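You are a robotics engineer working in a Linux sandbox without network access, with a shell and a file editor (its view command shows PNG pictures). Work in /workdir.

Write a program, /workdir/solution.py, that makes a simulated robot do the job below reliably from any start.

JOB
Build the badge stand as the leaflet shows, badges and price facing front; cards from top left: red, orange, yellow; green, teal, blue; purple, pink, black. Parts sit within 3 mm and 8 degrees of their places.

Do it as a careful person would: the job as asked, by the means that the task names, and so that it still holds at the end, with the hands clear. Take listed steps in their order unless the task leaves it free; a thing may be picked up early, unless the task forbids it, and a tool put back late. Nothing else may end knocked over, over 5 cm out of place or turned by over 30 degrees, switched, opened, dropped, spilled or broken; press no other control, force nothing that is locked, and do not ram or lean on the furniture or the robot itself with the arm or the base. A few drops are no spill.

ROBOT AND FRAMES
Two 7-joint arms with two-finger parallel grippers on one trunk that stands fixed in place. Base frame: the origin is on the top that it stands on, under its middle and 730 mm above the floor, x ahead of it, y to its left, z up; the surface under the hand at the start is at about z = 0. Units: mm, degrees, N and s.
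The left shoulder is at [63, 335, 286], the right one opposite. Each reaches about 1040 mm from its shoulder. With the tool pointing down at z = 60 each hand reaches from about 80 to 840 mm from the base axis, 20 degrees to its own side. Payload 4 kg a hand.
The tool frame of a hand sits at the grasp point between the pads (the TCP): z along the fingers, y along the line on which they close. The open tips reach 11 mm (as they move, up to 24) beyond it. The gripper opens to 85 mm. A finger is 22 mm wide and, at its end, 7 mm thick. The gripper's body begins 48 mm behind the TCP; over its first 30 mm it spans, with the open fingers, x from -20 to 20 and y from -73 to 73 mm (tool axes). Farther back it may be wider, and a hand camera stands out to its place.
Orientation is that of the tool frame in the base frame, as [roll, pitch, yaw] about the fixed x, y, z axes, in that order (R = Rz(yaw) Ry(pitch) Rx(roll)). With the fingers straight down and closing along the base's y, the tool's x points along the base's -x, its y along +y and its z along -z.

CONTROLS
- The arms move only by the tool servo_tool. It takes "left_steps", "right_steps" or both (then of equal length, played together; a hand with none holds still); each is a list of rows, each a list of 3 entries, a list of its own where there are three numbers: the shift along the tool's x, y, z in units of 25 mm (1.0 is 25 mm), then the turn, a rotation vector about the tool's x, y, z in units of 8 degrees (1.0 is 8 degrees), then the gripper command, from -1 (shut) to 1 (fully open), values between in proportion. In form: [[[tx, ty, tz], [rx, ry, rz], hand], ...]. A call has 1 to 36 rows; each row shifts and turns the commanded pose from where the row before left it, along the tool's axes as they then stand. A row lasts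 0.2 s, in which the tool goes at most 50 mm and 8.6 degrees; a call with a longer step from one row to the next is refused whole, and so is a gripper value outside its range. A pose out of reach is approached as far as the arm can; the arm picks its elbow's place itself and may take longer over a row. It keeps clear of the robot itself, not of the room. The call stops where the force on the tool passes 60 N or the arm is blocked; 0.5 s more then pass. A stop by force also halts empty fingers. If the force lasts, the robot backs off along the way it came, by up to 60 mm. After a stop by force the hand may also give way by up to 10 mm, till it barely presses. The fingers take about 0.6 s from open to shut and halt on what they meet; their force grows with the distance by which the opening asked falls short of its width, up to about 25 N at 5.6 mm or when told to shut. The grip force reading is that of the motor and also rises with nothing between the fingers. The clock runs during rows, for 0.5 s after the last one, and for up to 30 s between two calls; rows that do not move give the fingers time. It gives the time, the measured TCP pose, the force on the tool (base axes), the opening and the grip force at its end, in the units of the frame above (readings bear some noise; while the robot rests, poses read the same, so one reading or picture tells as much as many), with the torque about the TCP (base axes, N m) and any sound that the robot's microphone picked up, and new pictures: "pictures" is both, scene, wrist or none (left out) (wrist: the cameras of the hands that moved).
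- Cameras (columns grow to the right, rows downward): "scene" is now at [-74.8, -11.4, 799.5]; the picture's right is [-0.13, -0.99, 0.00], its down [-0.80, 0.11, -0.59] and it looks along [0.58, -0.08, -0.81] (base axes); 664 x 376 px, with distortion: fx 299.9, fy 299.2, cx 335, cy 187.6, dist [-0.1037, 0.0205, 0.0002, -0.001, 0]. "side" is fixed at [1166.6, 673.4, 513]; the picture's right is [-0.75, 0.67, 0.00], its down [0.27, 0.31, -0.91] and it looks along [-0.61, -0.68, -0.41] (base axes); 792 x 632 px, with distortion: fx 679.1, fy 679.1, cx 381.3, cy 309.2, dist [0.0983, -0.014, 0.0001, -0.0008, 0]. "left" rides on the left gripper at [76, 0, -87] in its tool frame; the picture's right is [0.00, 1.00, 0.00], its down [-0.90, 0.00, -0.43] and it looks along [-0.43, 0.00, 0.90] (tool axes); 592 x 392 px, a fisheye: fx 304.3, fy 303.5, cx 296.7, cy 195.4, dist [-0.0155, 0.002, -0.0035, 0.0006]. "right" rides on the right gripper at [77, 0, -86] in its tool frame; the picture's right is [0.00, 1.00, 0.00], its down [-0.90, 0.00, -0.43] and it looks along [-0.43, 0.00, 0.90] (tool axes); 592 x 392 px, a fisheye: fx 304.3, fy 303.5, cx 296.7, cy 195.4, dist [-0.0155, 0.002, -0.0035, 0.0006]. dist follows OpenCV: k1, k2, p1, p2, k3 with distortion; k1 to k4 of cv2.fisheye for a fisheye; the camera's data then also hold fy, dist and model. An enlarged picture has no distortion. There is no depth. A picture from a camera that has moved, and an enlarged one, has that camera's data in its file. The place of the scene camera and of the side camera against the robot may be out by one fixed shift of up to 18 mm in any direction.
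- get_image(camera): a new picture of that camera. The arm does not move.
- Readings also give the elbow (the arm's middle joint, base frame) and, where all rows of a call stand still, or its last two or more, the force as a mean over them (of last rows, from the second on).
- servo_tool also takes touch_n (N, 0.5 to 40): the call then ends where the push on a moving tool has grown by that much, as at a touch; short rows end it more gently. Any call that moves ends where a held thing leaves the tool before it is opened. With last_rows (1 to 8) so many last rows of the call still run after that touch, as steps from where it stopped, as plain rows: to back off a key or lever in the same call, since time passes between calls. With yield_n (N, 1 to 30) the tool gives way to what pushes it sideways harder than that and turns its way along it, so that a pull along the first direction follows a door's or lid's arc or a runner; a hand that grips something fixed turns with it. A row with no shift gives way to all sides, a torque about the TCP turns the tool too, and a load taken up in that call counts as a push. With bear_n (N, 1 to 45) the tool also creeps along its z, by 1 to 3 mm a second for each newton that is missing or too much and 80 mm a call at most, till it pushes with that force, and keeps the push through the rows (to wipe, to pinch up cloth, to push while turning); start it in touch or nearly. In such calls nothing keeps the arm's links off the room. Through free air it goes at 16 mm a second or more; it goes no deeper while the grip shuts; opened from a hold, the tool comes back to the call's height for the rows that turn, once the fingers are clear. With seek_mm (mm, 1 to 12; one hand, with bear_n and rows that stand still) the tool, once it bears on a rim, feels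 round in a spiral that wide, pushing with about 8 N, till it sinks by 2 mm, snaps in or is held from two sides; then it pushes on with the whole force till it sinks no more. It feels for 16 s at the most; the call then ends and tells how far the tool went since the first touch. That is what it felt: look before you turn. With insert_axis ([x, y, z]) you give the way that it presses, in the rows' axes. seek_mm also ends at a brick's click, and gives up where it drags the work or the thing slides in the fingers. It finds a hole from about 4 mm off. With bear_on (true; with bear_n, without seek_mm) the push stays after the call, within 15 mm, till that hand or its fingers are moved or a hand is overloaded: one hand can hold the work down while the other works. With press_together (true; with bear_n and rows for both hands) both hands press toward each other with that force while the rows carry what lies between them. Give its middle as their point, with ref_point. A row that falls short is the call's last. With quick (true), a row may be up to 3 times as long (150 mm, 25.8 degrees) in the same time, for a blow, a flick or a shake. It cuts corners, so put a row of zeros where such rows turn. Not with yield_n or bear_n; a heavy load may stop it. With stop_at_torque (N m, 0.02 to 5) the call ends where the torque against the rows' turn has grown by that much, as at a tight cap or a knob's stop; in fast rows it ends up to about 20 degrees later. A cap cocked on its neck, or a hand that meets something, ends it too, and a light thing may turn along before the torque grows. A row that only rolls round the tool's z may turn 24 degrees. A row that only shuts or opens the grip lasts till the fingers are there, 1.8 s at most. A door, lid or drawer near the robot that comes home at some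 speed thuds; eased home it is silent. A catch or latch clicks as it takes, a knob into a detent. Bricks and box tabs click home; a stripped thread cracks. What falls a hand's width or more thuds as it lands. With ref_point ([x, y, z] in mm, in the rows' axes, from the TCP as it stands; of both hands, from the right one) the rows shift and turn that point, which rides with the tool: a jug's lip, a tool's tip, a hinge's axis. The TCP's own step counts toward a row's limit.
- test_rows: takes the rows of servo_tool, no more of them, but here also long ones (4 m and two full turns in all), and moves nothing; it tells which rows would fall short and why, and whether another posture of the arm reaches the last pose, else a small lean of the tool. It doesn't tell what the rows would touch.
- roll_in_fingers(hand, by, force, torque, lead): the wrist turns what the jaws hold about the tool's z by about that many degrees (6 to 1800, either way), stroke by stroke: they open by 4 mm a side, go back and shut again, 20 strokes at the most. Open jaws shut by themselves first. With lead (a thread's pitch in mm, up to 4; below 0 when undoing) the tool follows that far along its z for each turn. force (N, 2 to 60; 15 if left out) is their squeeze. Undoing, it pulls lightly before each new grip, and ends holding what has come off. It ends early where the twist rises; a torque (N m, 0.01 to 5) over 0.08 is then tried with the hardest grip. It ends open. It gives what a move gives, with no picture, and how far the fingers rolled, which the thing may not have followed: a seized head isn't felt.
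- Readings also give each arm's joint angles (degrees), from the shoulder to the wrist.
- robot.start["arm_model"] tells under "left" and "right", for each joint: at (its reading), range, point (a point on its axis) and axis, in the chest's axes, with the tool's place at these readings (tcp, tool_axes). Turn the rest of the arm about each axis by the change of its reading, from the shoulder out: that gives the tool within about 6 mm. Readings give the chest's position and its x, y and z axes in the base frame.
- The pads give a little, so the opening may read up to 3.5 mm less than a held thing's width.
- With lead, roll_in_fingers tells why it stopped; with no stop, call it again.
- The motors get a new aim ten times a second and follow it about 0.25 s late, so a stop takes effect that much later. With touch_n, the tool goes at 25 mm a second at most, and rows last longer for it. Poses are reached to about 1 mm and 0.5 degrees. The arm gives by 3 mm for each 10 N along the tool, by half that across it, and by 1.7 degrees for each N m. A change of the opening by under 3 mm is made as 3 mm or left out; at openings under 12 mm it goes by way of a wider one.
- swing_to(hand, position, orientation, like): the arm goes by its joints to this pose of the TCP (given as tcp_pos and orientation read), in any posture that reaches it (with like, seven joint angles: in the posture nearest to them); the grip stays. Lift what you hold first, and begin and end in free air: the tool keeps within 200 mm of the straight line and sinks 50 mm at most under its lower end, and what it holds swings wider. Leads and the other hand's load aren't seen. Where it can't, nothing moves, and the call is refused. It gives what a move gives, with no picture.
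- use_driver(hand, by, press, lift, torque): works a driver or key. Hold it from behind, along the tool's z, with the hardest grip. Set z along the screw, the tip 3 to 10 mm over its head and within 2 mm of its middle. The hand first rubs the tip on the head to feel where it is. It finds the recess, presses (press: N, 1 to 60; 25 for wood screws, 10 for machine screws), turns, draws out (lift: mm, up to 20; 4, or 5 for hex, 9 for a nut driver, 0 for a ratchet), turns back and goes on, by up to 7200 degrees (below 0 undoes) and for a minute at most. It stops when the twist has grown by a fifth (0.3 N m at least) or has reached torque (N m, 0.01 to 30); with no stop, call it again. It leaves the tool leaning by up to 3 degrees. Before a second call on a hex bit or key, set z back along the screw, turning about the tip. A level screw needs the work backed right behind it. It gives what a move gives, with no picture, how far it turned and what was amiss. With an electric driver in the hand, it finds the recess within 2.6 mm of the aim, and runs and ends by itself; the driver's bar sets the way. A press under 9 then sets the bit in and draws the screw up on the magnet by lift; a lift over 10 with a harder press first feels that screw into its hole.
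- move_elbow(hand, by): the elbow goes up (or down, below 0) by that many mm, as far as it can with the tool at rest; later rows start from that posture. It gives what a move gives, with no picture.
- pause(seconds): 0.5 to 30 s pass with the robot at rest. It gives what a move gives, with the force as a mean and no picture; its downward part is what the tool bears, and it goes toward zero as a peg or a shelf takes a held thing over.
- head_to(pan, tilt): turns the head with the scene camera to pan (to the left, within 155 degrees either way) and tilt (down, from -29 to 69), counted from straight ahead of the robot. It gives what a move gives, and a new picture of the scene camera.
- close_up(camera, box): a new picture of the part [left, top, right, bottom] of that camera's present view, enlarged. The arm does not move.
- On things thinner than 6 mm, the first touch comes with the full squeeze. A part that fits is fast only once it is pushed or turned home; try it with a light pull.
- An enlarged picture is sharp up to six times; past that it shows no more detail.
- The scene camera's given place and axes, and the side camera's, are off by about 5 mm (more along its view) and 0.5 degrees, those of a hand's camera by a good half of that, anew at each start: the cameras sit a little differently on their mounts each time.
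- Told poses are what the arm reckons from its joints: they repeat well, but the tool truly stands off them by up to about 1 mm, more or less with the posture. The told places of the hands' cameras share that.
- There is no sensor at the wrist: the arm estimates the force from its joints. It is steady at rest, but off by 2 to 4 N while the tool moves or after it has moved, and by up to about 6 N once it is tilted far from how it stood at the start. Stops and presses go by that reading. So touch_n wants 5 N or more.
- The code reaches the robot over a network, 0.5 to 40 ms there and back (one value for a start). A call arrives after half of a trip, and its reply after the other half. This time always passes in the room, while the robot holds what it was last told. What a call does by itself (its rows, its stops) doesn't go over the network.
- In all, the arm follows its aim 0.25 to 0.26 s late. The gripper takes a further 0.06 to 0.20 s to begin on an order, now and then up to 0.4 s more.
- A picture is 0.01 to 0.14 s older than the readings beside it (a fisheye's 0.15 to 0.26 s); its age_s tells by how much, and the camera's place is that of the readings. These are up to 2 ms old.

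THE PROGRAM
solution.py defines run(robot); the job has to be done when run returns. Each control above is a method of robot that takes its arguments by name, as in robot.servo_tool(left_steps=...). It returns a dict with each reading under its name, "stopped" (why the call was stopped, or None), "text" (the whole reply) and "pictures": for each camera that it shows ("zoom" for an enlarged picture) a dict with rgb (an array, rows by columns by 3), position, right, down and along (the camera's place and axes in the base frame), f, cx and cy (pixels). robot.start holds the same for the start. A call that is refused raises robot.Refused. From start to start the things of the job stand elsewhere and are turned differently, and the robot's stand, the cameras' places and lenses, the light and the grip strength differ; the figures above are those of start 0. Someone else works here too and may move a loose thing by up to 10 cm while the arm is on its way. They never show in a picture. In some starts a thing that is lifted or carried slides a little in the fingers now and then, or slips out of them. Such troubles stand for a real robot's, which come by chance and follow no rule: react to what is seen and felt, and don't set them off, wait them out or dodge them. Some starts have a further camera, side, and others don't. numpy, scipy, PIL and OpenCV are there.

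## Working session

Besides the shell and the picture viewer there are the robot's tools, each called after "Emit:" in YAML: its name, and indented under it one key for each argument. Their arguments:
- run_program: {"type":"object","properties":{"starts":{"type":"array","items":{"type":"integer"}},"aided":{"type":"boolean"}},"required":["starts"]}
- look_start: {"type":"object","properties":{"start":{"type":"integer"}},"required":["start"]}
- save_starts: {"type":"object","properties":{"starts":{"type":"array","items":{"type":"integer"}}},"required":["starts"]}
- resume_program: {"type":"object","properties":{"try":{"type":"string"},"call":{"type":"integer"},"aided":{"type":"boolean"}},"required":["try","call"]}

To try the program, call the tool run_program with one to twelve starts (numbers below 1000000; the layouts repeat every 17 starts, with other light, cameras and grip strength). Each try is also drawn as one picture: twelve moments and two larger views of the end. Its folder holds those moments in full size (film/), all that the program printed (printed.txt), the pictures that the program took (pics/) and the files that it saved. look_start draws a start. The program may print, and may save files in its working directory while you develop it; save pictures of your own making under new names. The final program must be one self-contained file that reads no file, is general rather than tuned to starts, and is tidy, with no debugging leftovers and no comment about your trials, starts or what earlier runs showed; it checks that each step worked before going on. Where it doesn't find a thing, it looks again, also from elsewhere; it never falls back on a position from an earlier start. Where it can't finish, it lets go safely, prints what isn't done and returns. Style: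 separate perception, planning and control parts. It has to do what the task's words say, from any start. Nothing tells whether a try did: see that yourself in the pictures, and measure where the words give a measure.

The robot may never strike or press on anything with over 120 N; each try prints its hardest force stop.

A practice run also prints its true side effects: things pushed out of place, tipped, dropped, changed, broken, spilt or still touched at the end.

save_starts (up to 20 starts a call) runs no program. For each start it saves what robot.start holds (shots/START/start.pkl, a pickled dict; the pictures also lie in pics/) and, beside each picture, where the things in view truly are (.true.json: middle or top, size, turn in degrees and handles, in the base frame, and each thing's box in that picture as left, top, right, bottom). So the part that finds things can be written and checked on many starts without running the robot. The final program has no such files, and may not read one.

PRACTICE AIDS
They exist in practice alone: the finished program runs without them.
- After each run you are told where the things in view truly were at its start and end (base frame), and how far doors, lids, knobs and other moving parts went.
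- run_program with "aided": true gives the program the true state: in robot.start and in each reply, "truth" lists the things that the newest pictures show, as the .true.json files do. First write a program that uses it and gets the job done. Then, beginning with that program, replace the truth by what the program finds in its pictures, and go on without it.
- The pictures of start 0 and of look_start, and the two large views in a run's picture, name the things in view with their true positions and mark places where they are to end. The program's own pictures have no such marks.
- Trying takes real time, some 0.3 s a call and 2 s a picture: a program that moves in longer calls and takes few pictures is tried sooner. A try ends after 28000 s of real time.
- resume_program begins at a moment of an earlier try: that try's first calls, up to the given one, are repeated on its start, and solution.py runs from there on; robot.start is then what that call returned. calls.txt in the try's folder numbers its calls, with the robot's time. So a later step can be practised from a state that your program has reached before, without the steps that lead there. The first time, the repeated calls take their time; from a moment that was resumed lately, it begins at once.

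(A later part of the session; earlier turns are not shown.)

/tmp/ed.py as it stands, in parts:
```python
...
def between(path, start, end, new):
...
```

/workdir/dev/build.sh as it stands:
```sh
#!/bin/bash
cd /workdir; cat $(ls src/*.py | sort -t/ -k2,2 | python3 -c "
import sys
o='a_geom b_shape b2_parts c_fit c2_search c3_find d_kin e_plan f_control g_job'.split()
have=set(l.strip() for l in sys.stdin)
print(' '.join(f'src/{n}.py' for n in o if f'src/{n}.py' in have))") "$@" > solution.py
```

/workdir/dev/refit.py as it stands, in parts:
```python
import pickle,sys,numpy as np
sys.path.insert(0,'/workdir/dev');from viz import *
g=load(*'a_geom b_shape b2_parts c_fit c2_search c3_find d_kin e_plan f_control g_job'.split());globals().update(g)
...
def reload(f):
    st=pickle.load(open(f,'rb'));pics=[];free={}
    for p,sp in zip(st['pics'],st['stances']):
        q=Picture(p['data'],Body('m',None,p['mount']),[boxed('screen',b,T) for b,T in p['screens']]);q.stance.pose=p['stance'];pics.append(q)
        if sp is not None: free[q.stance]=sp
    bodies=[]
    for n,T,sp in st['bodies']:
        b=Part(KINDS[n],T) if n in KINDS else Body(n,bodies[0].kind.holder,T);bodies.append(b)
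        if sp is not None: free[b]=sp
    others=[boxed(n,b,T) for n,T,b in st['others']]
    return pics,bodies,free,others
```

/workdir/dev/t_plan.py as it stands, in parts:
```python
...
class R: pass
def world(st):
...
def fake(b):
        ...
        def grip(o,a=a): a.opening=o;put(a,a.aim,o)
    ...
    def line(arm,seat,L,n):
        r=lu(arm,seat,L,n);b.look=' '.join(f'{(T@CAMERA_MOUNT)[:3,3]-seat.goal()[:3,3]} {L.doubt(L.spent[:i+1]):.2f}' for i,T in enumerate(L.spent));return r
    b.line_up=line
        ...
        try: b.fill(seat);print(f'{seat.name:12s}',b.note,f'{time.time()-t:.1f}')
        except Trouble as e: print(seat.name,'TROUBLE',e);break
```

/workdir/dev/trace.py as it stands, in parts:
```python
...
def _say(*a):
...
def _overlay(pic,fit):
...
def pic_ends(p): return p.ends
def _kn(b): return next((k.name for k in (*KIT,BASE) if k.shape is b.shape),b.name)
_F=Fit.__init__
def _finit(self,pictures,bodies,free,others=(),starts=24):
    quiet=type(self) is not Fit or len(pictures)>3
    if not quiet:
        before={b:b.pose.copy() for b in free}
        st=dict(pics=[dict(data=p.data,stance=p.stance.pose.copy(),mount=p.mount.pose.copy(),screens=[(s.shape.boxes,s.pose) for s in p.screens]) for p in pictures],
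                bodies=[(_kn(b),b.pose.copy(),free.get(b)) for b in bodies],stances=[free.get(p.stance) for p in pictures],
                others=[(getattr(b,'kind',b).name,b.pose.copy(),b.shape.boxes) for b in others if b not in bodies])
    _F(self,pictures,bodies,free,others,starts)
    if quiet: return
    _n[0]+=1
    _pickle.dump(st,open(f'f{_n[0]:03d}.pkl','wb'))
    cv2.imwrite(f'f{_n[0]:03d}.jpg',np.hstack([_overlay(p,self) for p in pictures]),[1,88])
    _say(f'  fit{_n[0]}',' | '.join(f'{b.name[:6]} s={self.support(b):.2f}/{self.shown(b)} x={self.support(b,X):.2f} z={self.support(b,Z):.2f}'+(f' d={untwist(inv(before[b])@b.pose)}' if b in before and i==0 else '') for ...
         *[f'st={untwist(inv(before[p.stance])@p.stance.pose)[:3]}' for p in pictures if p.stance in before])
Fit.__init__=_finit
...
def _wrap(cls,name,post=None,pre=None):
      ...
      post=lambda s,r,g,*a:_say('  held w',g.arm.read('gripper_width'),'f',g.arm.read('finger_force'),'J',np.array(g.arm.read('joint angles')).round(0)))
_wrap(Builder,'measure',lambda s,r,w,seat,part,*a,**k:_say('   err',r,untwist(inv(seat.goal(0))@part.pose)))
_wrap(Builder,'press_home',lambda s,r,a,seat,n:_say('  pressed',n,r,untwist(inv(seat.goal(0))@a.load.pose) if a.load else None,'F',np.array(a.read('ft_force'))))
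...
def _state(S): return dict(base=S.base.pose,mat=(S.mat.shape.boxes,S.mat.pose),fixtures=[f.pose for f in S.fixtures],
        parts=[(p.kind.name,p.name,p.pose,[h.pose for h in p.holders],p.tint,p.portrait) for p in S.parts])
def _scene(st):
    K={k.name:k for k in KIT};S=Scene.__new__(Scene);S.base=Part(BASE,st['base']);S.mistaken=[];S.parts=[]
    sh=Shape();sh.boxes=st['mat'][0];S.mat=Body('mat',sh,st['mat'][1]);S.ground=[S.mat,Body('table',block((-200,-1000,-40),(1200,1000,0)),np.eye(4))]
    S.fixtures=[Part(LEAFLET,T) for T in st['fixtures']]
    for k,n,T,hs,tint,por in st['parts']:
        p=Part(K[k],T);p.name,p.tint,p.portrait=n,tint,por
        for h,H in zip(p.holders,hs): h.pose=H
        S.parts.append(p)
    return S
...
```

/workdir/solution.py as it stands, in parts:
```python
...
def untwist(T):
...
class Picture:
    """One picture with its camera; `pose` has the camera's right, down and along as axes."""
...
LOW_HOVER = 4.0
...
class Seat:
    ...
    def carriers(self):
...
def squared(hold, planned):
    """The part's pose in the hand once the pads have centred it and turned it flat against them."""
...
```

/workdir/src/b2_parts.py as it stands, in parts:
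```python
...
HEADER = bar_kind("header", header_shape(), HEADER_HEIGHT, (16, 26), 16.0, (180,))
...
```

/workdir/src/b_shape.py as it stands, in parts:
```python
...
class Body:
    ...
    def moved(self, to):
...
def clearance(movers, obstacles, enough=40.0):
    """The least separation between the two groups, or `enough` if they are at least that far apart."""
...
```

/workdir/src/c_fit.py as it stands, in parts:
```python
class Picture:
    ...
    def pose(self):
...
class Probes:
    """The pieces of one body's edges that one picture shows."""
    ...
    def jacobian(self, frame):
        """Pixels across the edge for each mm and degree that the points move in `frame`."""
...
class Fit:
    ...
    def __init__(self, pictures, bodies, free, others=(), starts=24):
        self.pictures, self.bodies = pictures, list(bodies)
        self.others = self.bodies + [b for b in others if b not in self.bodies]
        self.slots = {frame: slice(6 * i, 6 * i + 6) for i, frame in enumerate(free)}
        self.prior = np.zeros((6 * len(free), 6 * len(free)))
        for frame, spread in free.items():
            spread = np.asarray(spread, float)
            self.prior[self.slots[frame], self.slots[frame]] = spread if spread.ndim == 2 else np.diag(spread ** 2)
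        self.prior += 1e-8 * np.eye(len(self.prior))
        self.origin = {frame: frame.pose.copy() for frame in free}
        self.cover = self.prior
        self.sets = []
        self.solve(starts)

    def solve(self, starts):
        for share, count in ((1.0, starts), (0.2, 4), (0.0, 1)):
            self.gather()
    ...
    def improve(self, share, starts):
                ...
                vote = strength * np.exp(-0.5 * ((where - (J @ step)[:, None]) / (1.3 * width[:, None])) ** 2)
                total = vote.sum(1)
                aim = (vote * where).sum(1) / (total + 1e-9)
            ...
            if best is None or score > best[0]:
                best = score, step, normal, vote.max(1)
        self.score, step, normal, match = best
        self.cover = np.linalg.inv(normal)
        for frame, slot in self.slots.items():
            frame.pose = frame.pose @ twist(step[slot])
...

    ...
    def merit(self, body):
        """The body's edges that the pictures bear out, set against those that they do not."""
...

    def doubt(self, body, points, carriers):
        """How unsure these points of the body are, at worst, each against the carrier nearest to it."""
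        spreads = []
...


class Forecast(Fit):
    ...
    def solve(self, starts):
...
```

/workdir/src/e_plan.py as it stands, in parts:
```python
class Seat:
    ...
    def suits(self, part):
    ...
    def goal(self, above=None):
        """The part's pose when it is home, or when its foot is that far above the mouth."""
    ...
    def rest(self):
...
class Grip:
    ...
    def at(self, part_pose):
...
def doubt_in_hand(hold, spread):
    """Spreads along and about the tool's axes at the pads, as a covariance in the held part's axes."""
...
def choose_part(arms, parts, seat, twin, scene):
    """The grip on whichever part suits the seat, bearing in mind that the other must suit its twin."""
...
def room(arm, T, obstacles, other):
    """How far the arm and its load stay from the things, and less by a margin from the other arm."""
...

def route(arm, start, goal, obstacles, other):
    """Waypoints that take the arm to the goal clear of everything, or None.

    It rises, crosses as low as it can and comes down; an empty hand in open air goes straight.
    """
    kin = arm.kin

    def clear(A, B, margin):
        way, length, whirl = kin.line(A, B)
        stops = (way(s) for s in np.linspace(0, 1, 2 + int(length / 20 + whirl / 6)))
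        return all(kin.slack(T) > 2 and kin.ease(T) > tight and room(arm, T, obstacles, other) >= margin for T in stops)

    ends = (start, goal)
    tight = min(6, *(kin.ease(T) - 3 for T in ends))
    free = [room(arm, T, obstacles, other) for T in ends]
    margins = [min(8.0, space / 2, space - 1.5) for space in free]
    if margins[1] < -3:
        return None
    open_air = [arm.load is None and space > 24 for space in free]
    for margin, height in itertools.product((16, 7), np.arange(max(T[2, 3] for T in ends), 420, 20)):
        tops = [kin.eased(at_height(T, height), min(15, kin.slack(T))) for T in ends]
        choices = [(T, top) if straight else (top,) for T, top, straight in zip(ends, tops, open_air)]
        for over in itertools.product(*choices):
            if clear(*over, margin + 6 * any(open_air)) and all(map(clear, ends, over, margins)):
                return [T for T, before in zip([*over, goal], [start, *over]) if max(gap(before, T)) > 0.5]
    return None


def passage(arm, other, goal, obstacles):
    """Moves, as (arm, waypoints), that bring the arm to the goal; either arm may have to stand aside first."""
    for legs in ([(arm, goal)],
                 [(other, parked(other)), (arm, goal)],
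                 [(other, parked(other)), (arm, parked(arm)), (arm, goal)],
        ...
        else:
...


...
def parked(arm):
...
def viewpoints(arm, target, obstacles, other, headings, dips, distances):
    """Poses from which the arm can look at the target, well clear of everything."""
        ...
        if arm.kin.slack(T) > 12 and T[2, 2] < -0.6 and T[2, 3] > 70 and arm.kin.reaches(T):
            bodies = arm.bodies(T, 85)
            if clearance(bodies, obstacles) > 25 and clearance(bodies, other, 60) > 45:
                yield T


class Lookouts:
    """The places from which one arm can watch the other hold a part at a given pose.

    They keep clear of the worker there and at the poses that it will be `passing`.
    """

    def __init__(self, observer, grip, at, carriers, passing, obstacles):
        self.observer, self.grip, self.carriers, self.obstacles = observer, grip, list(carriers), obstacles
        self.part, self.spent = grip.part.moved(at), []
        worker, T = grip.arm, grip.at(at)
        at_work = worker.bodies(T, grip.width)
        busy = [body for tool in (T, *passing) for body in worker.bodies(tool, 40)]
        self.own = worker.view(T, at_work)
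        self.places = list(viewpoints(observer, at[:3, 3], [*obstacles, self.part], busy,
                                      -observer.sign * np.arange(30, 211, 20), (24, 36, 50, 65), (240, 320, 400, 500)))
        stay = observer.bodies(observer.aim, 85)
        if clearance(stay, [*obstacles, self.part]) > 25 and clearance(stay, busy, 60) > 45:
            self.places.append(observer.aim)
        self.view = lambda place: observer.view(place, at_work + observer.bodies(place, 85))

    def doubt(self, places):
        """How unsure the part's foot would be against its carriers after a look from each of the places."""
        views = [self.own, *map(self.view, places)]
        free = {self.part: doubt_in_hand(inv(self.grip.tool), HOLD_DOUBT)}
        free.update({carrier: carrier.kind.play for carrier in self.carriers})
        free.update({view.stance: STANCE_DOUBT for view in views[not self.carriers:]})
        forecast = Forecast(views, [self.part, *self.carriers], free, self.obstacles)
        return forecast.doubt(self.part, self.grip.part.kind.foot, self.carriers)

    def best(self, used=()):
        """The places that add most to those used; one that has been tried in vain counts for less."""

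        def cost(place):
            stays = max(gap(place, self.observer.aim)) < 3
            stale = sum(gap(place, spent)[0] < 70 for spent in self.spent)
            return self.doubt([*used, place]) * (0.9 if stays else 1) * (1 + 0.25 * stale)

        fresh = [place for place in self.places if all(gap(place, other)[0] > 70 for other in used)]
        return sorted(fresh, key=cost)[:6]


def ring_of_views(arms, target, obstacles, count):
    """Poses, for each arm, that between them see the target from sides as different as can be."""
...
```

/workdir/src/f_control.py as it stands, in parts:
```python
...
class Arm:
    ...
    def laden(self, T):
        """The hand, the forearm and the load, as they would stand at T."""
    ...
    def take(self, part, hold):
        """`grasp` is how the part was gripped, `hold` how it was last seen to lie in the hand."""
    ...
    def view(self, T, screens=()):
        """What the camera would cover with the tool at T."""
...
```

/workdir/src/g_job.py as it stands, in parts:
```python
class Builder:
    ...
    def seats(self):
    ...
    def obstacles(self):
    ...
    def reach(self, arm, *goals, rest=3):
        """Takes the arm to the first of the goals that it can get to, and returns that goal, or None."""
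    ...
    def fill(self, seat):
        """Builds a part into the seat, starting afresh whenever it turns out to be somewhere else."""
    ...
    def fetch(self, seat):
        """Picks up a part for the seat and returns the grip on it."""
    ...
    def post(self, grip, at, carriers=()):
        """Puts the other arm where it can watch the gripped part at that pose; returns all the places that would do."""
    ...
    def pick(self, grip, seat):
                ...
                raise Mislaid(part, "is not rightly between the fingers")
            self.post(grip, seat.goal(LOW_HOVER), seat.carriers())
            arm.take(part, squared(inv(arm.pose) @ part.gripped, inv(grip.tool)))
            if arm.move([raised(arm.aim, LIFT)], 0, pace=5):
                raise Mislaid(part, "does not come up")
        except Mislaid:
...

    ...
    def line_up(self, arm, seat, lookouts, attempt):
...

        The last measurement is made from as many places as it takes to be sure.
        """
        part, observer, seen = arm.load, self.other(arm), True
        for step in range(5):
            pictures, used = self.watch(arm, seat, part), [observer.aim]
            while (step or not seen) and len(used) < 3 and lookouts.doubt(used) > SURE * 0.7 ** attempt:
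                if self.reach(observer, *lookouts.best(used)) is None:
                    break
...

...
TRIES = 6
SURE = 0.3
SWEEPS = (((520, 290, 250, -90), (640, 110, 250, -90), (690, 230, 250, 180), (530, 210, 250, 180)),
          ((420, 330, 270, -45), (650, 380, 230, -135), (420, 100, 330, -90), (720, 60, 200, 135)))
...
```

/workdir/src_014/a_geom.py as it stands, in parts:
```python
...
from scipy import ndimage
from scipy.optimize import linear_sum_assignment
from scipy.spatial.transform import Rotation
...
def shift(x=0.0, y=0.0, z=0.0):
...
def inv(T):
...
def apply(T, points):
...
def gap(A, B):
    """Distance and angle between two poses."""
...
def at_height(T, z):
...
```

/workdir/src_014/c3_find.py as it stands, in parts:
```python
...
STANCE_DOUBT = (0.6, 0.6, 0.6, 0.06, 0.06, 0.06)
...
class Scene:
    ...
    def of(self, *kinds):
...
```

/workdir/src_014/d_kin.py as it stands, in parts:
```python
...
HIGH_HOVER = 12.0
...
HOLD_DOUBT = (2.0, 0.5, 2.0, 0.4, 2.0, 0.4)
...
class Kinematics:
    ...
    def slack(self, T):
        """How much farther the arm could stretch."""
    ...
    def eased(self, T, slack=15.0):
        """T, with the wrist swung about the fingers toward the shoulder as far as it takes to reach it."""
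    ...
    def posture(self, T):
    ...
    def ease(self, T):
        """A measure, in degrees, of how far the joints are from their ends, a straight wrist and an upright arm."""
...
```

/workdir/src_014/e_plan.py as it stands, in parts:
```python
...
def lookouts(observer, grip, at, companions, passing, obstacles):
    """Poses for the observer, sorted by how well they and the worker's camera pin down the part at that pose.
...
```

```bash
cd /workdir && cat > /tmp/e1.py <<'E'
import sys;sys.path.insert(0,'/workdir/dev');from ed import *
p='src/c_fit.py'
between(p,"\n    def doubt(self, body, points, carriers):",None,'''

def forecast(view, bodies, others, stance_doubt, spots):
    """What a picture that is not taken yet would tell about the bodies' poses, from their edges near the spots."""
    rows = []
    for i, body in enumerate(bodies):
        probes = Probes(view, body, [*bodies, *others])
        J = np.zeros((len(probes), 6 * len(bodies) + 6))
        J[:, 6 * i:6 * i + 6], J[:, -6:] = probes.jacobian(body.pose), -probes.jacobian(view.pose) * stance_doubt
        near = (np.linalg.norm(probes.mid[:, None] - spots, axis=-1) < 80).any(1)
        rows.append((J / np.maximum(probes.noise, 0.3 * probes.per_mm)[:, None])[near] / math.sqrt(3))
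    A, B = np.hsplit(np.vstack(rows), [-6])
    return A.T @ A - A.T @ B @ np.linalg.solve(B.T @ B + np.eye(6), B.T @ A)


''')
sub(p,"        self.cover = self.prior\n","")
sub(p,"        self.solve(starts)\n\n    def solve(self, starts):\n","")
sub(p,"best = score, step, normal, vote.max(1)","best = score, step, vote.max(1)")
sub(p,"        self.score, step, normal, match = best\n        self.cover = np.linalg.inv(normal)\n","        _, step, match = best\n")
p='src/e_plan.py'
between(p,"class Lookouts:","def ring_of_views",'''class Lookouts:
    """The places from which one arm can watch the other hold a part at a given pose, and what each would tell.

    They keep clear of the worker there and at the poses that it will be `passing`.
    """

    def __init__(self, observer, grip, at, carriers, passing, obstacles):
        worker, T, bodies = grip.arm, grip.at(at), [grip.part.moved(at), *carriers]
        at_work = worker.bodies(T, grip.width)
        busy = [body for tool in (T, *passing) for body in worker.bodies(tool, 40)]
        self.observer, self.spent = observer, []
        self.places = list(viewpoints(observer, at[:3, 3], [*obstacles, bodies[0]], busy,
                                      -observer.sign * np.arange(30, 211, 20), (24, 36, 50, 65), (240, 320, 400, 500)))
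        stay = observer.bodies(observer.aim, 85)
        if clearance(stay, [*obstacles, bodies[0]]) > 25 and clearance(stay, busy, 60) > 45:
            self.places.append(observer.aim)
        feet = apply(at, grip.part.kind.foot)
        self.gains = [forecast(observer.view(place, at_work + observer.bodies(place, 85)), bodies, obstacles,
                               STANCE_DOUBT, feet) for place in self.places]
        prior = block_diag(doubt_in_hand(inv(grip.tool), HOLD_DOUBT), *(np.diag(c.kind.play ** 2) for c in carriers))
        self.known = np.linalg.inv(prior) + forecast(worker.view(T, at_work), bodies, obstacles, STANCE_DOUBT, feet)
        self.levers = [self.lever(bodies, foot) for foot in feet]

    @staticmethod
    def lever(bodies, point):
        """How the bodies' motions move a point of the first against the nearest of the others, chiefly sideways."""
        nearest = sorted(bodies[1:], key=lambda body: np.linalg.norm(body.pose[:3, 3] - point))[:1]
        columns = []
        for body in bodies:
            R, sign = body.pose[:3, :3], (body is bodies[0]) - (body in nearest)
            columns += [sign * R, sign * np.radians(np.cross(R.T, point - body.pose[:3, 3])).T]
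        return np.diag([1, 1, 0.5]) @ np.hstack(columns)

    def best(self, used=()):
        """The places that add most to those used; one that has been tried in vain counts for less."""
        known, options = self.known, []
        for other in used if self.places else ():
            known = known + self.gains[np.argmin([sum(gap(place, other)) for place in self.places])]
        for place, gain in zip(self.places, self.gains):
            if all(gap(place, other)[0] > 70 for other in used):
                cover = np.linalg.inv(known + gain)
                doubt = math.sqrt(max(np.trace(lever @ cover @ lever.T) for lever in self.levers))
                stale = sum(gap(place, other)[0] < 70 for other in self.spent)
                options.append((doubt * (1 + 0.25 * stale - 0.1 * (max(gap(place, self.observer.aim)) < 3)), place))
        return [place for _, place in sorted(options, key=lambda option: option[0])[:6]]


''')
sub('src/a_geom.py',"from scipy.optimize","from scipy.linalg import block_diag\nfrom scipy.optimize")
p='src/g_job.py'
sub(p,"            while (step or not seen) and len(used) < 3 and lookouts.doubt(used) > SURE * 0.7 ** attempt:\n","            while step and len(used) < (3 if attempt else 2):\n")
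sub(p,"SURE = 0.3\n","")
sub(p,"The last measurement is made from as many places as it takes to be sure.","After a first rough measurement, the other arm looks from several places.")
sub(p,"part, observer, seen = arm.load, self.other(arm), True","part, observer = arm.load, self.other(arm)")
sub('dev/t_plan.py'," {L.doubt(L.spent[:i+1]):.2f}","")
sub('dev/t_plan.py',"except Trouble as e: print(seat.name,'TROUBLE',e);break","except Trouble as e: print(seat.name,'TROUBLE',e);import traceback;traceback.print_exc(-5);print([(a.aim,a.load) for a in b.arms]);break")
E
python3 /tmp/e1.py && python3 dev/t_plan.py 4
```

```text
start 4 0
left cheek   left   tool=[-42.9   0.   88. ] lean=10 hd=0 | [ 140.9 -168.   112.6] [ -88.5 -243.3  203.1] 3.8
right cheek  left   tool=[-40.   -0.   86.4] lean=0 hd=180 | [ 140.9 -168.   112.6] [  88.5 -243.3  203.1] 2.6
low rail     right  tool=[-0.   0.  28.3] lean=0 hd=-90 | [-165.3  197.   321.4] [100.  274.7 145.2] 7.0
middle rail  right  tool=[-0.   0.  28.3] lean=0 hd=-90 | [-100.   274.7  145.2] [100.  274.7 145.2] 3.9
top rail     right  tool=[-0.   0.  28.3] lean=0 hd=-90 | [187.9 223.9 145.2] [-100.   274.7  145.2] 3.3
red card     left   tool=[ 0.   0.  82.8] lean=2 hd=-90 | [ 166.9 -198.3  203.1] [ -74.5 -206.   112.6] 2.1
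orange card  left   tool=[-0.   0.  82.8] lean=2 hd=-90 | [ -74.5 -268.   112.6] [ 166.9 -198.3  203.1] 2.3
yellow card  left   tool=[ 0.   0.  82.8] lean=2 hd=-90 | [ 166.9 -198.3  203.1] [ -74.5 -206.   112.6] 2.2
green card   left   tool=[ 0.   0.  82.8] lean=2 hd=-90 | [ 166.9 -198.3  203.1] [ -74.5 -206.   112.6] 2.4
teal card    left   tool=[-0.   0.  82.8] lean=2 hd=-90 | [ -74.5 -268.   112.6] [ 166.9 -198.3  203.1] 2.2
blue card    left   tool=[ 0.   0.  82.8] lean=2 hd=-90 | [ 166.9 -260.3  203.1] [ -87.4 -241.6  321.4] 2.0
purple card  left   tool=[ 0.   0.  82.8] lean=2 hd=-90 | [ -74.5 -206.   112.6] [  75.5 -206.   112.6] 2.5
pink card    left   tool=[-0.   0.  82.8] lean=2 hd=-90 | [  75.5 -268.   112.6] [ -87.4 -241.6  321.4] 2.2
black card   left   tool=[ 0.   0.  82.8] lean=2 hd=-90 | [ -87.4 -303.6  321.4] [ -87.4 -241.6  321.4] 1.8
left dowel   left   tool=[ 0.  -0.  98.5] lean=0 hd=180 | [ -75.  -206.   117.6] [  75.  -206.   117.6] 2.5
right dowel  left   tool=[ 0.  -0.  98.5] lean=0 hd=180 | [ -75.  -206.   117.6] [  75.  -206.   117.6] 3.4
SWING
header TROUBLE the right arm finds no way
[(array([[ -0.,   1.,   0., 480.],
       [  1.,   0.,   0., 400.],
       [  0.,   0.,  -1., 330.],
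       [  0.,   0.,   0.,   1.]]), None), (array([[  -0.,   -1.,    0.,  480.],
       [  -1.,    0.,    0., -400.],
       [   0.,    0.,   -1.,  330.],
       [   0.,    0.,    0.,    1.]]), <Part object at 0x7f5012b44050>)]Traceback (most recent call last):
  File "/workdir/dev/t_plan.py", line 48, in <module>
    try: b.fill(seat);print(f'{seat.name:12s}',b.note,f'{time.time()-t:.1f}')
         ~~~~~~^^^^^^
  File "<string>", line 1797, in fill
  File "<string>", line 1877, in install
  File "<string>", line 1699, in travel
Trouble: the right arm finds no way
```

```bash
cd /workdir && cat > /tmp/t.py <<'E'
import sys;sys.path.insert(0,'dev')
from t_plan import *
b=world(4);S=b.scene
for seat in b.seats[:-2]:
    p=[p for p in S.parts if seat.suits(p) and p not in [s.part for s in b.seats]][0];p.pose=seat.rest();seat.take(p)
seat=b.seats[-2];gr=b.fetch(seat);a=gr.arm;goal=seat.goal(HIGH_HOVER)@inv(a.hold)
print(a.side,gr.tool,a.aim,goal,a.kin.slack(goal),a.kin.ease(goal),a.kin.posture(goal),a.kin.posture(a.aim))
o=b.other(a);print(o.aim, room(a,goal,b.obstacles(),o.laden(o.aim)),room(a,goal,b.obstacles(),o.laden(parked(o))))
print(b.reach(a,goal))
E
python3 /tmp/t.py
```

```text
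right [[ 1.  -0.   0.   0. ]
 [-0.  -1.   0.   0. ]
 [ 0.   0.  -1.  40.3]
 [ 0.   0.   0.   1. ]] [[  -0.   -1.    0.  480.]
 [  -1.    0.    0. -400.]
 [   0.    0.   -1.  352.]
 [   0.    0.    0.    1.]] [[  0.   1.  -0. 514.]
 [  1.  -0.  -0.  90.]
 [ -0.   0.  -1. 545.]
 [  0.   0.   0.   1.]] -106.38976180570751 -31.002751613506803 [ 43.2  47.5   0.    0.    0.  132.5  46.8] [ -8.8  15.2   0.   80.4  -0.   84.4 -81.2]
[[  0.3   0.9  -0.2 576.9]
 [  0.8  -0.3  -0.4 187.9]
 [ -0.5   0.   -0.9 306.9]
 [  0.    0.    0.    1. ]] 12.0 12.0
None
```

```bash
cd /workdir && cat > /tmp/e1.py <<'E'
import sys;sys.path.insert(0,'/workdir/dev');from ed import *
p='src/g_job.py'
sub(p,'''            self.post(grip, seat.goal(LOW_HOVER), seat.carriers())
            arm.take(part, squared(inv(arm.pose) @ part.gripped, inv(grip.tool)))
''','''            arm.take(part, squared(inv(arm.pose) @ part.gripped, inv(grip.tool)))
            self.post(grip, seat.goal(LOW_HOVER), seat.carriers())
''')
p='dev/trace.py'
sub(p,"quiet=type(self) is not Fit or len(pictures)>3","quiet=len({id(p.stance) for p in pictures})>4")
sub(p,"p.tint,p.portrait) for p in S.parts]","p.tint,p.anchor) for p in S.parts]")
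sub(p,"p.name,p.tint,p.portrait=n,tint,por","p.name,p.tint,p.anchor=n,tint,T if por is None else por")
sub(p,"_wrap(Builder,'measure',lambda s,r,w,seat,part,*a,**k:_say('   err',r,untwist(inv(seat.goal(0))@part.pose)))","""_M=measure
def measure(pictures,part,carriers,guesses,scene):
    r=_M(pictures,part,carriers,guesses,scene)
    seat=next((x for x in _b[0].seats if not x.part and x.suits(part)),None)
    _say('   err',r,len(pictures),untwist(inv(seat.goal(0))@part.pose) if seat else part.pose[:3,3]);return r""")
sub(p,"+(f' d={untwist(inv(before[b])@b.pose)}' if b in before and i==0 else '')","+f' m={self.merit(b):.0f}'+(f' d={untwist(inv(before[b])@b.pose)}' if b in before and i==0 else '')")
sub(p,"for p in pictures if p.stance in before])","for p in {id(p.stance):p for p in pictures}.values() if p.stance in before])")
sub(p,"    cv2.imwrite(f'f{_n[0]:03d}.jpg',np.hstack([_overlay(p,self) for p in pictures]),[1,88])\n","    cv2.imwrite(f'f{_n[0]:03d}.jpg',np.hstack([_overlay(p,self) for p in pictures]),[1,85])\n")
sub(p,"st=dict(pics=[dict(data=p.data,","st=dict(pics=[dict(data=_slim(p.data),")
sub(p,"def _kn(b)","def _slim(d): return dict(d,rgb=None,jpg=cv2.imencode('.jpg',np.asarray(d['rgb']),[1,96])[1])\ndef _kn(b)")
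p='dev/refit.py'
sub(p,"        q=Picture(p['data'],","        if p['data'].get('jpg') is not None: p['data']['rgb']=cv2.imdecode(p['data']['jpg'],1)\n        q=Picture(p['data'],")
sub(p,"        if sp is not None: free[q.stance]=sp","        q.stance=next((o.stance for o in pics if np.allclose(o.stance.pose,q.stance.pose)),q.stance)\n        if sp is not None: free[q.stance]=sp")
E
python3 /tmp/e1.py && python3 dev/t_plan.py 4 13 | grep -E "start|header|slate|TROUB|SWING" ; dev/build.sh dev/trace.py; python3 -m pyflakes solution.py 2>/dev/null | head; sed -n '/    def pick/,/    def install/p' src/g_job.py | head -5
```

```text
start 4 0
SWING
header       right  tool=[-0.   0.  40.3] lean=0 hd=-90 | [100.  274.7 150.2] [ -0.  292.3 150.2] 22.3
price slate  left   tool=[ 0.   0.  30.6] lean=0 hd=180 | [-125.  -343.4  175.7] [  88.5 -243.3  201.1] 2.0
start 13 0
header       right  tool=[-1.4  0.  41.1] lean=5 hd=-90 | [100.  274.7 150.2] [ -0.  292.3 150.2] 2.5
price slate  left   tool=[ 0.   0.  30.6] lean=0 hd=180 | [-125.  -343.4  175.7] [  88.5 -243.3  201.1] 1.9
    def pick(self, grip, seat):
        """Takes hold of the part and lifts it clear.  A part that lies loose is watched up to the last moment."""
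        arm, part = grip.arm, grip.part
        loose = not part.stands
        if loose:
```

```bash
cd /workdir && cat > /tmp/t.py <<'E'
import sys;sys.path.insert(0,'dev')
from t_plan import *
b=world(4);S=b.scene
for seat in b.seats[:-2]:
    p=[p for p in S.parts if seat.suits(p) and p not in [s.part for s in b.seats]][0];p.pose=seat.rest();seat.take(p)
R_=b.reach
def reach(a,*goals,**k):
    t=time.time();st=a.aim;r=R_(a,*goals,**k);o=b.other(a)
    print(a.side,'from',st[:3,3],st[:3,2],'to',None if r is None else (r[:3,3],r[:3,2]),[r is g_ for g_ in goals],'other',o.aim[:3,3],f'{time.time()-t:.1f}');return r
b.reach=reach
b.fill(b.seats[-2])
E
python3 /tmp/t.py
```

```text
left from [480. 400. 330.] [ 0.  0. -1.] to (array([ 479.7, -233. ,   99.9]), array([ 0.4, -0.2, -0.9])) [True, False, False, False, False, False, False] other [ 480. -400.  330.] 0.3
right from [ 480. -400.  330.] [ 0.  0. -1.] to (array([ 639. , -325. ,  125.3]), array([ 0.,  0., -1.])) [True] other [ 479.7 -233.    99.9] 0.1
left from [ 479.7 -233.    99.9] [ 0.4 -0.2 -0.9] to None [False, False, False, False, False, False, False] other [ 639.  -325.    49.3] 13.0
right from [ 639.  -325.    49.3] [ 0.  0. -1.] to (array([ 480., -400.,  330.]), array([ 0.,  0., -1.])) [True] other [ 479.7 -233.    99.9] 0.1
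left from [ 479.7 -233.    99.9] [ 0.4 -0.2 -0.9] to None [False] other [ 480. -400.  330.] 6.8
SWING
left from [480. 400. 330.] [ 0.  0. -1.] to (array([576.9, 187.9, 306.9]), array([-0.2, -0.4, -0.9])) [True, False, False, False, False, False, False] other [ 480. -400.  330.] 0.0
right from [ 480. -400.  352.] [ 0.  0. -1.] to (array([514. ,  15. , 264.3]), array([ 0.,  0., -1.])) [True] other [576.9 187.9 306.9] 0.2
left from [576.9 187.9 306.9] [-0.2 -0.4 -0.9] to (array([576.9, 187.9, 306.9]), array([-0.2, -0.4, -0.9])) [True, False, False, False, False, False, False] other [514.   15.  264.3] 0.0
left from [576.9 187.9 306.9] [-0.2 -0.4 -0.9] to (array([514. , 192.1, 346.3]), array([ 0. , -0.7, -0.7])) [True, False, False, False, False, False] other [514.   15.  256.3] 0.0
```

```bash
cd /workdir && cat > /tmp/t.py <<'E'
import sys;sys.path.insert(0,'dev')
from t_plan import *
b=world(4);S=b.scene
for seat in b.seats[:-2]:
    p=[p for p in S.parts if seat.suits(p) and p not in [s.part for s in b.seats]][0];p.pose=seat.rest();seat.take(p)
seat=b.seats[-2];gr=choose_part(b.arms,S.of(HEADER),seat,None,S);a=b.arms[0];o=b.arms[1]
J=a.journey
a.journey=lambda path,rest:(print([T[:3,3] for T in path]),J(path,rest))[1]
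b.post(gr,gr.part.pose);T=a.aim;kin=a.kin
print(kin.slack(T),kin.posture(T),room(a,T,b.obstacles(),o.laden(o.aim)))
for A,B in ((parked(a),T),(T,parked(a)),(T,kin.eased(at_height(T,330))),(kin.eased(at_height(T,330)),parked(a))):
    way,l,w=kin.line(A,B);print([(round(kin.slack(X_)),round(kin.ease(X_)),round(room(a,X_,b.obstacles(),o.laden(o.aim)))) for X_ in map(way,np.linspace(0,1,11))])
E
python3 /tmp/t.py
```

```text
[array([ 479.7, -233. ,  330. ]), array([ 479.7, -233. ,   99.9])]
164.06991963594612 [ 59.4  48.6   0.   79.   28.   30.  128.9] 40.0
[(185, 31, 40), (218, 26, 40), (243, 25, 40), (260, 27, 40), (269, 32, 37), (269, 39, 5), (261, 44, 11), (246, 43, -9), (224, 37, 17), (196, 34, 11), (164, 23, 40)]
[(164, 23, 40), (196, 34, 11), (224, 37, 17), (246, 43, -9), (261, 44, 11), (269, 39, 5), (269, 32, 37), (260, 27, 40), (243, 25, 40), (218, 26, 40), (185, 31, 40)]
[(164, 23, 40), (160, 22, 40), (155, 21, 40), (150, 20, 40), (143, 19, 40), (136, 18, 40), (128, 17, 40), (119, 16, 40), (109, 16, 40), (99, 15, 40), (88, 14, 35)]
[(88, 14, 35), (118, 28, 40), (145, 41, 40), (169, 41, 40), (188, 34, 40), (203, 27, 40), (213, 23, 40), (216, 21, 40), (213, 21, 40), (202, 25, 40), (185, 31, 40)]
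```

```bash
cd /workdir && cat > /tmp/e1.py <<'E'
import sys;sys.path.insert(0,'/workdir/dev');from ed import *
p='src/e_plan.py'
between(p,"def route(","def passage(",'''def route(arm, start, goal, obstacles, other):
    """Waypoints that take the arm to the goal clear of everything, or None.

    It rises, crosses as low as it can and comes down; an empty hand in open air may go straight or slant.
    """
    kin, ends = arm.kin, (start, goal)
    tight = min(6, *(kin.ease(T) - 3 for T in ends))
    free = [room(arm, T, obstacles, other) for T in ends]
    open_air = [arm.load is None and space > 24 for space in free]

    def clear(A, B, margin):
        way, length, whirl = kin.line(A, B)
        stops = (way(s) for s in np.linspace(0, 1, 2 + int(length / 20 + whirl / 6)))
        return all(kin.slack(T) > 2 and kin.ease(T) > tight and room(arm, T, obstacles, other) >= margin for T in stops)

    @functools.lru_cache(maxsize=None)
    def exits(end, height):
        T, margin = ends[end], min(8.0, free[end] / 2, free[end] - 1.5)
        for slant in (0 * X, arm.sign * Y, -X, X)[:4 if open_air[end] else 1]:
            top = kin.eased(shift(*0.7 * slant * (height - T[2, 3])) @ at_height(T, height), min(15, kin.slack(T)))
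            if clear(T, top, 20 if slant.any() else margin):
                return [T, top][not open_air[end]:]
        return [T][not open_air[end]:]

    for margin, height in itertools.product((16, 7), np.arange(max(T[2, 3] for T in ends), 420, 20)):
        for over in itertools.product(exits(0, height), exits(1, height)) if free[1] > -1.5 else ():
            if clear(*over, margin + 6 * any(open_air)):
                return [T for T, before in zip([*over, goal], [start, *over]) if max(gap(before, T)) > 0.5]
    return None


''')
sub(p,'''            bodies = arm.bodies(T, 85)
            if clearance(bodies, obstacles) > 25 and clearance(bodies, other, 60) > 45:
                yield T''','''            column = [body for z in np.arange(T[2, 3], max(T[2, 3] + 1, 300), 70) for body in arm.bodies(at_height(T, z), 85)]
            if clearance(column[:2], obstacles) > 25 and clearance(column, other, 60) > 45:
                yield T''')
sub(p,"""    \"\"\"Poses from which the arm can look at the target, well clear of everything.\"\"\"""","""    \"\"\"Poses from which the arm can look at the target, well clear of everything, with the way up open.\"\"\"""")
E
python3 /tmp/e1.py && python3 dev/t_plan.py 4 15 14 | grep -E "start|header|slate|TROUB|SWING|rail|cheek" ; dev/build.sh dev/trace.py
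```

```text
start 4 0
left cheek   left   tool=[-42.9   0.   88. ] lean=10 hd=0 | [ 140.9 -168.   112.6] [ -88.5 -243.3  203.1] 4.4
right cheek  left   tool=[-40.   -0.   86.4] lean=0 hd=180 | [  88.5 -243.3  203.1] [  87.9 -241.6  321.4] 2.8
low rail     right  tool=[-0.   0.  28.3] lean=0 hd=-90 | [-165.3  197.   321.4] [100.  274.7 145.2] 4.3
middle rail  right  tool=[-0.   0.  28.3] lean=0 hd=-90 | [-100.   274.7  145.2] [100.  274.7 145.2] 3.7
top rail     right  tool=[-0.   0.  28.3] lean=0 hd=-90 | [187.9 223.9 145.2] [-100.   274.7  145.2] 3.4
header       right  tool=[-0.   0.  40.3] lean=0 hd=-90 | [100.  274.7 150.2] [ -0.  292.3 150.2] 5.0
price slate  left   tool=[ 0.   0.  30.6] lean=0 hd=180 | [-125.  -343.4  175.7] [  88.5 -243.3  201.1] 2.3
start 15 0
left cheek   left   tool=[-51.6  -0.   87. ] lean=45 hd=180 | [ 124.8 -148.7  156.1] [-187.9 -223.9  145.2] 9.2
right cheek  left   tool=[-46.9  -0.   88.8] lean=25 hd=0 | [ -88.5 -243.3  203.1] [  70.4 -193.3  260.1] 4.3
low rail     right  tool=[-66.    0.   28.3] lean=0 hd=90 | [  0.  219.3 112.6] [-140.9  168.   112.6] 7.1
middle rail  right  tool=[-0.   0.  28.3] lean=0 hd=-90 | [-165.3  197.   321.4] [100.  274.7 145.2] 3.4
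top rail     right  tool=[-0.   0.  28.3] lean=0 hd=-90 | [-187.9  223.9  145.2] [100.  274.7 145.2] 3.1
header       right  tool=[-0.   0.  40.3] lean=0 hd=-90 | [-100.   274.7  150.2] [100.  274.7 150.2] 2.1
price slate  left   tool=[ 0.   0.  30.6] lean=0 hd=180 | [-125.  -343.4  175.7] [ -87.9 -241.6  319.4] 1.8
start 14 0
left cheek   right  tool=[-40.   -0.   86.4] lean=0 hd=180 | [ -0.  292.3 145.2] [166.4 198.3 203.1] 2.9
right cheek  left   tool=[-40.   -0.   86.4] lean=0 hd=180 | [  36.5 -196.   218.5] [ 187.9 -223.9  145.2] 2.8
low rail     right  tool=[ 0.   0.  28.3] lean=0 hd=-90 | [-100.   274.7  145.2] [100.  274.7 145.2] 4.9
middle rail  right  tool=[-66.    0.   28.3] lean=0 hd=-90 | [-75.  206.  112.6] [140.9 168.  112.6] 5.8
top rail     right  tool=[-0.   0.  28.3] lean=0 hd=-90 | [224.2 129.4 203.1] [-100.   274.7  145.2] 4.1
header       right  tool=[-0.  -0.  40.3] lean=0 hd=-90 | [187.9 223.9 150.2] [100.  274.7 150.2] 1.7
price slate  left   tool=[ 0.   0.  30.6] lean=0 hd=180 | [-125.  -343.4  175.7] [  88.5 -243.3  201.1] 1.8
```

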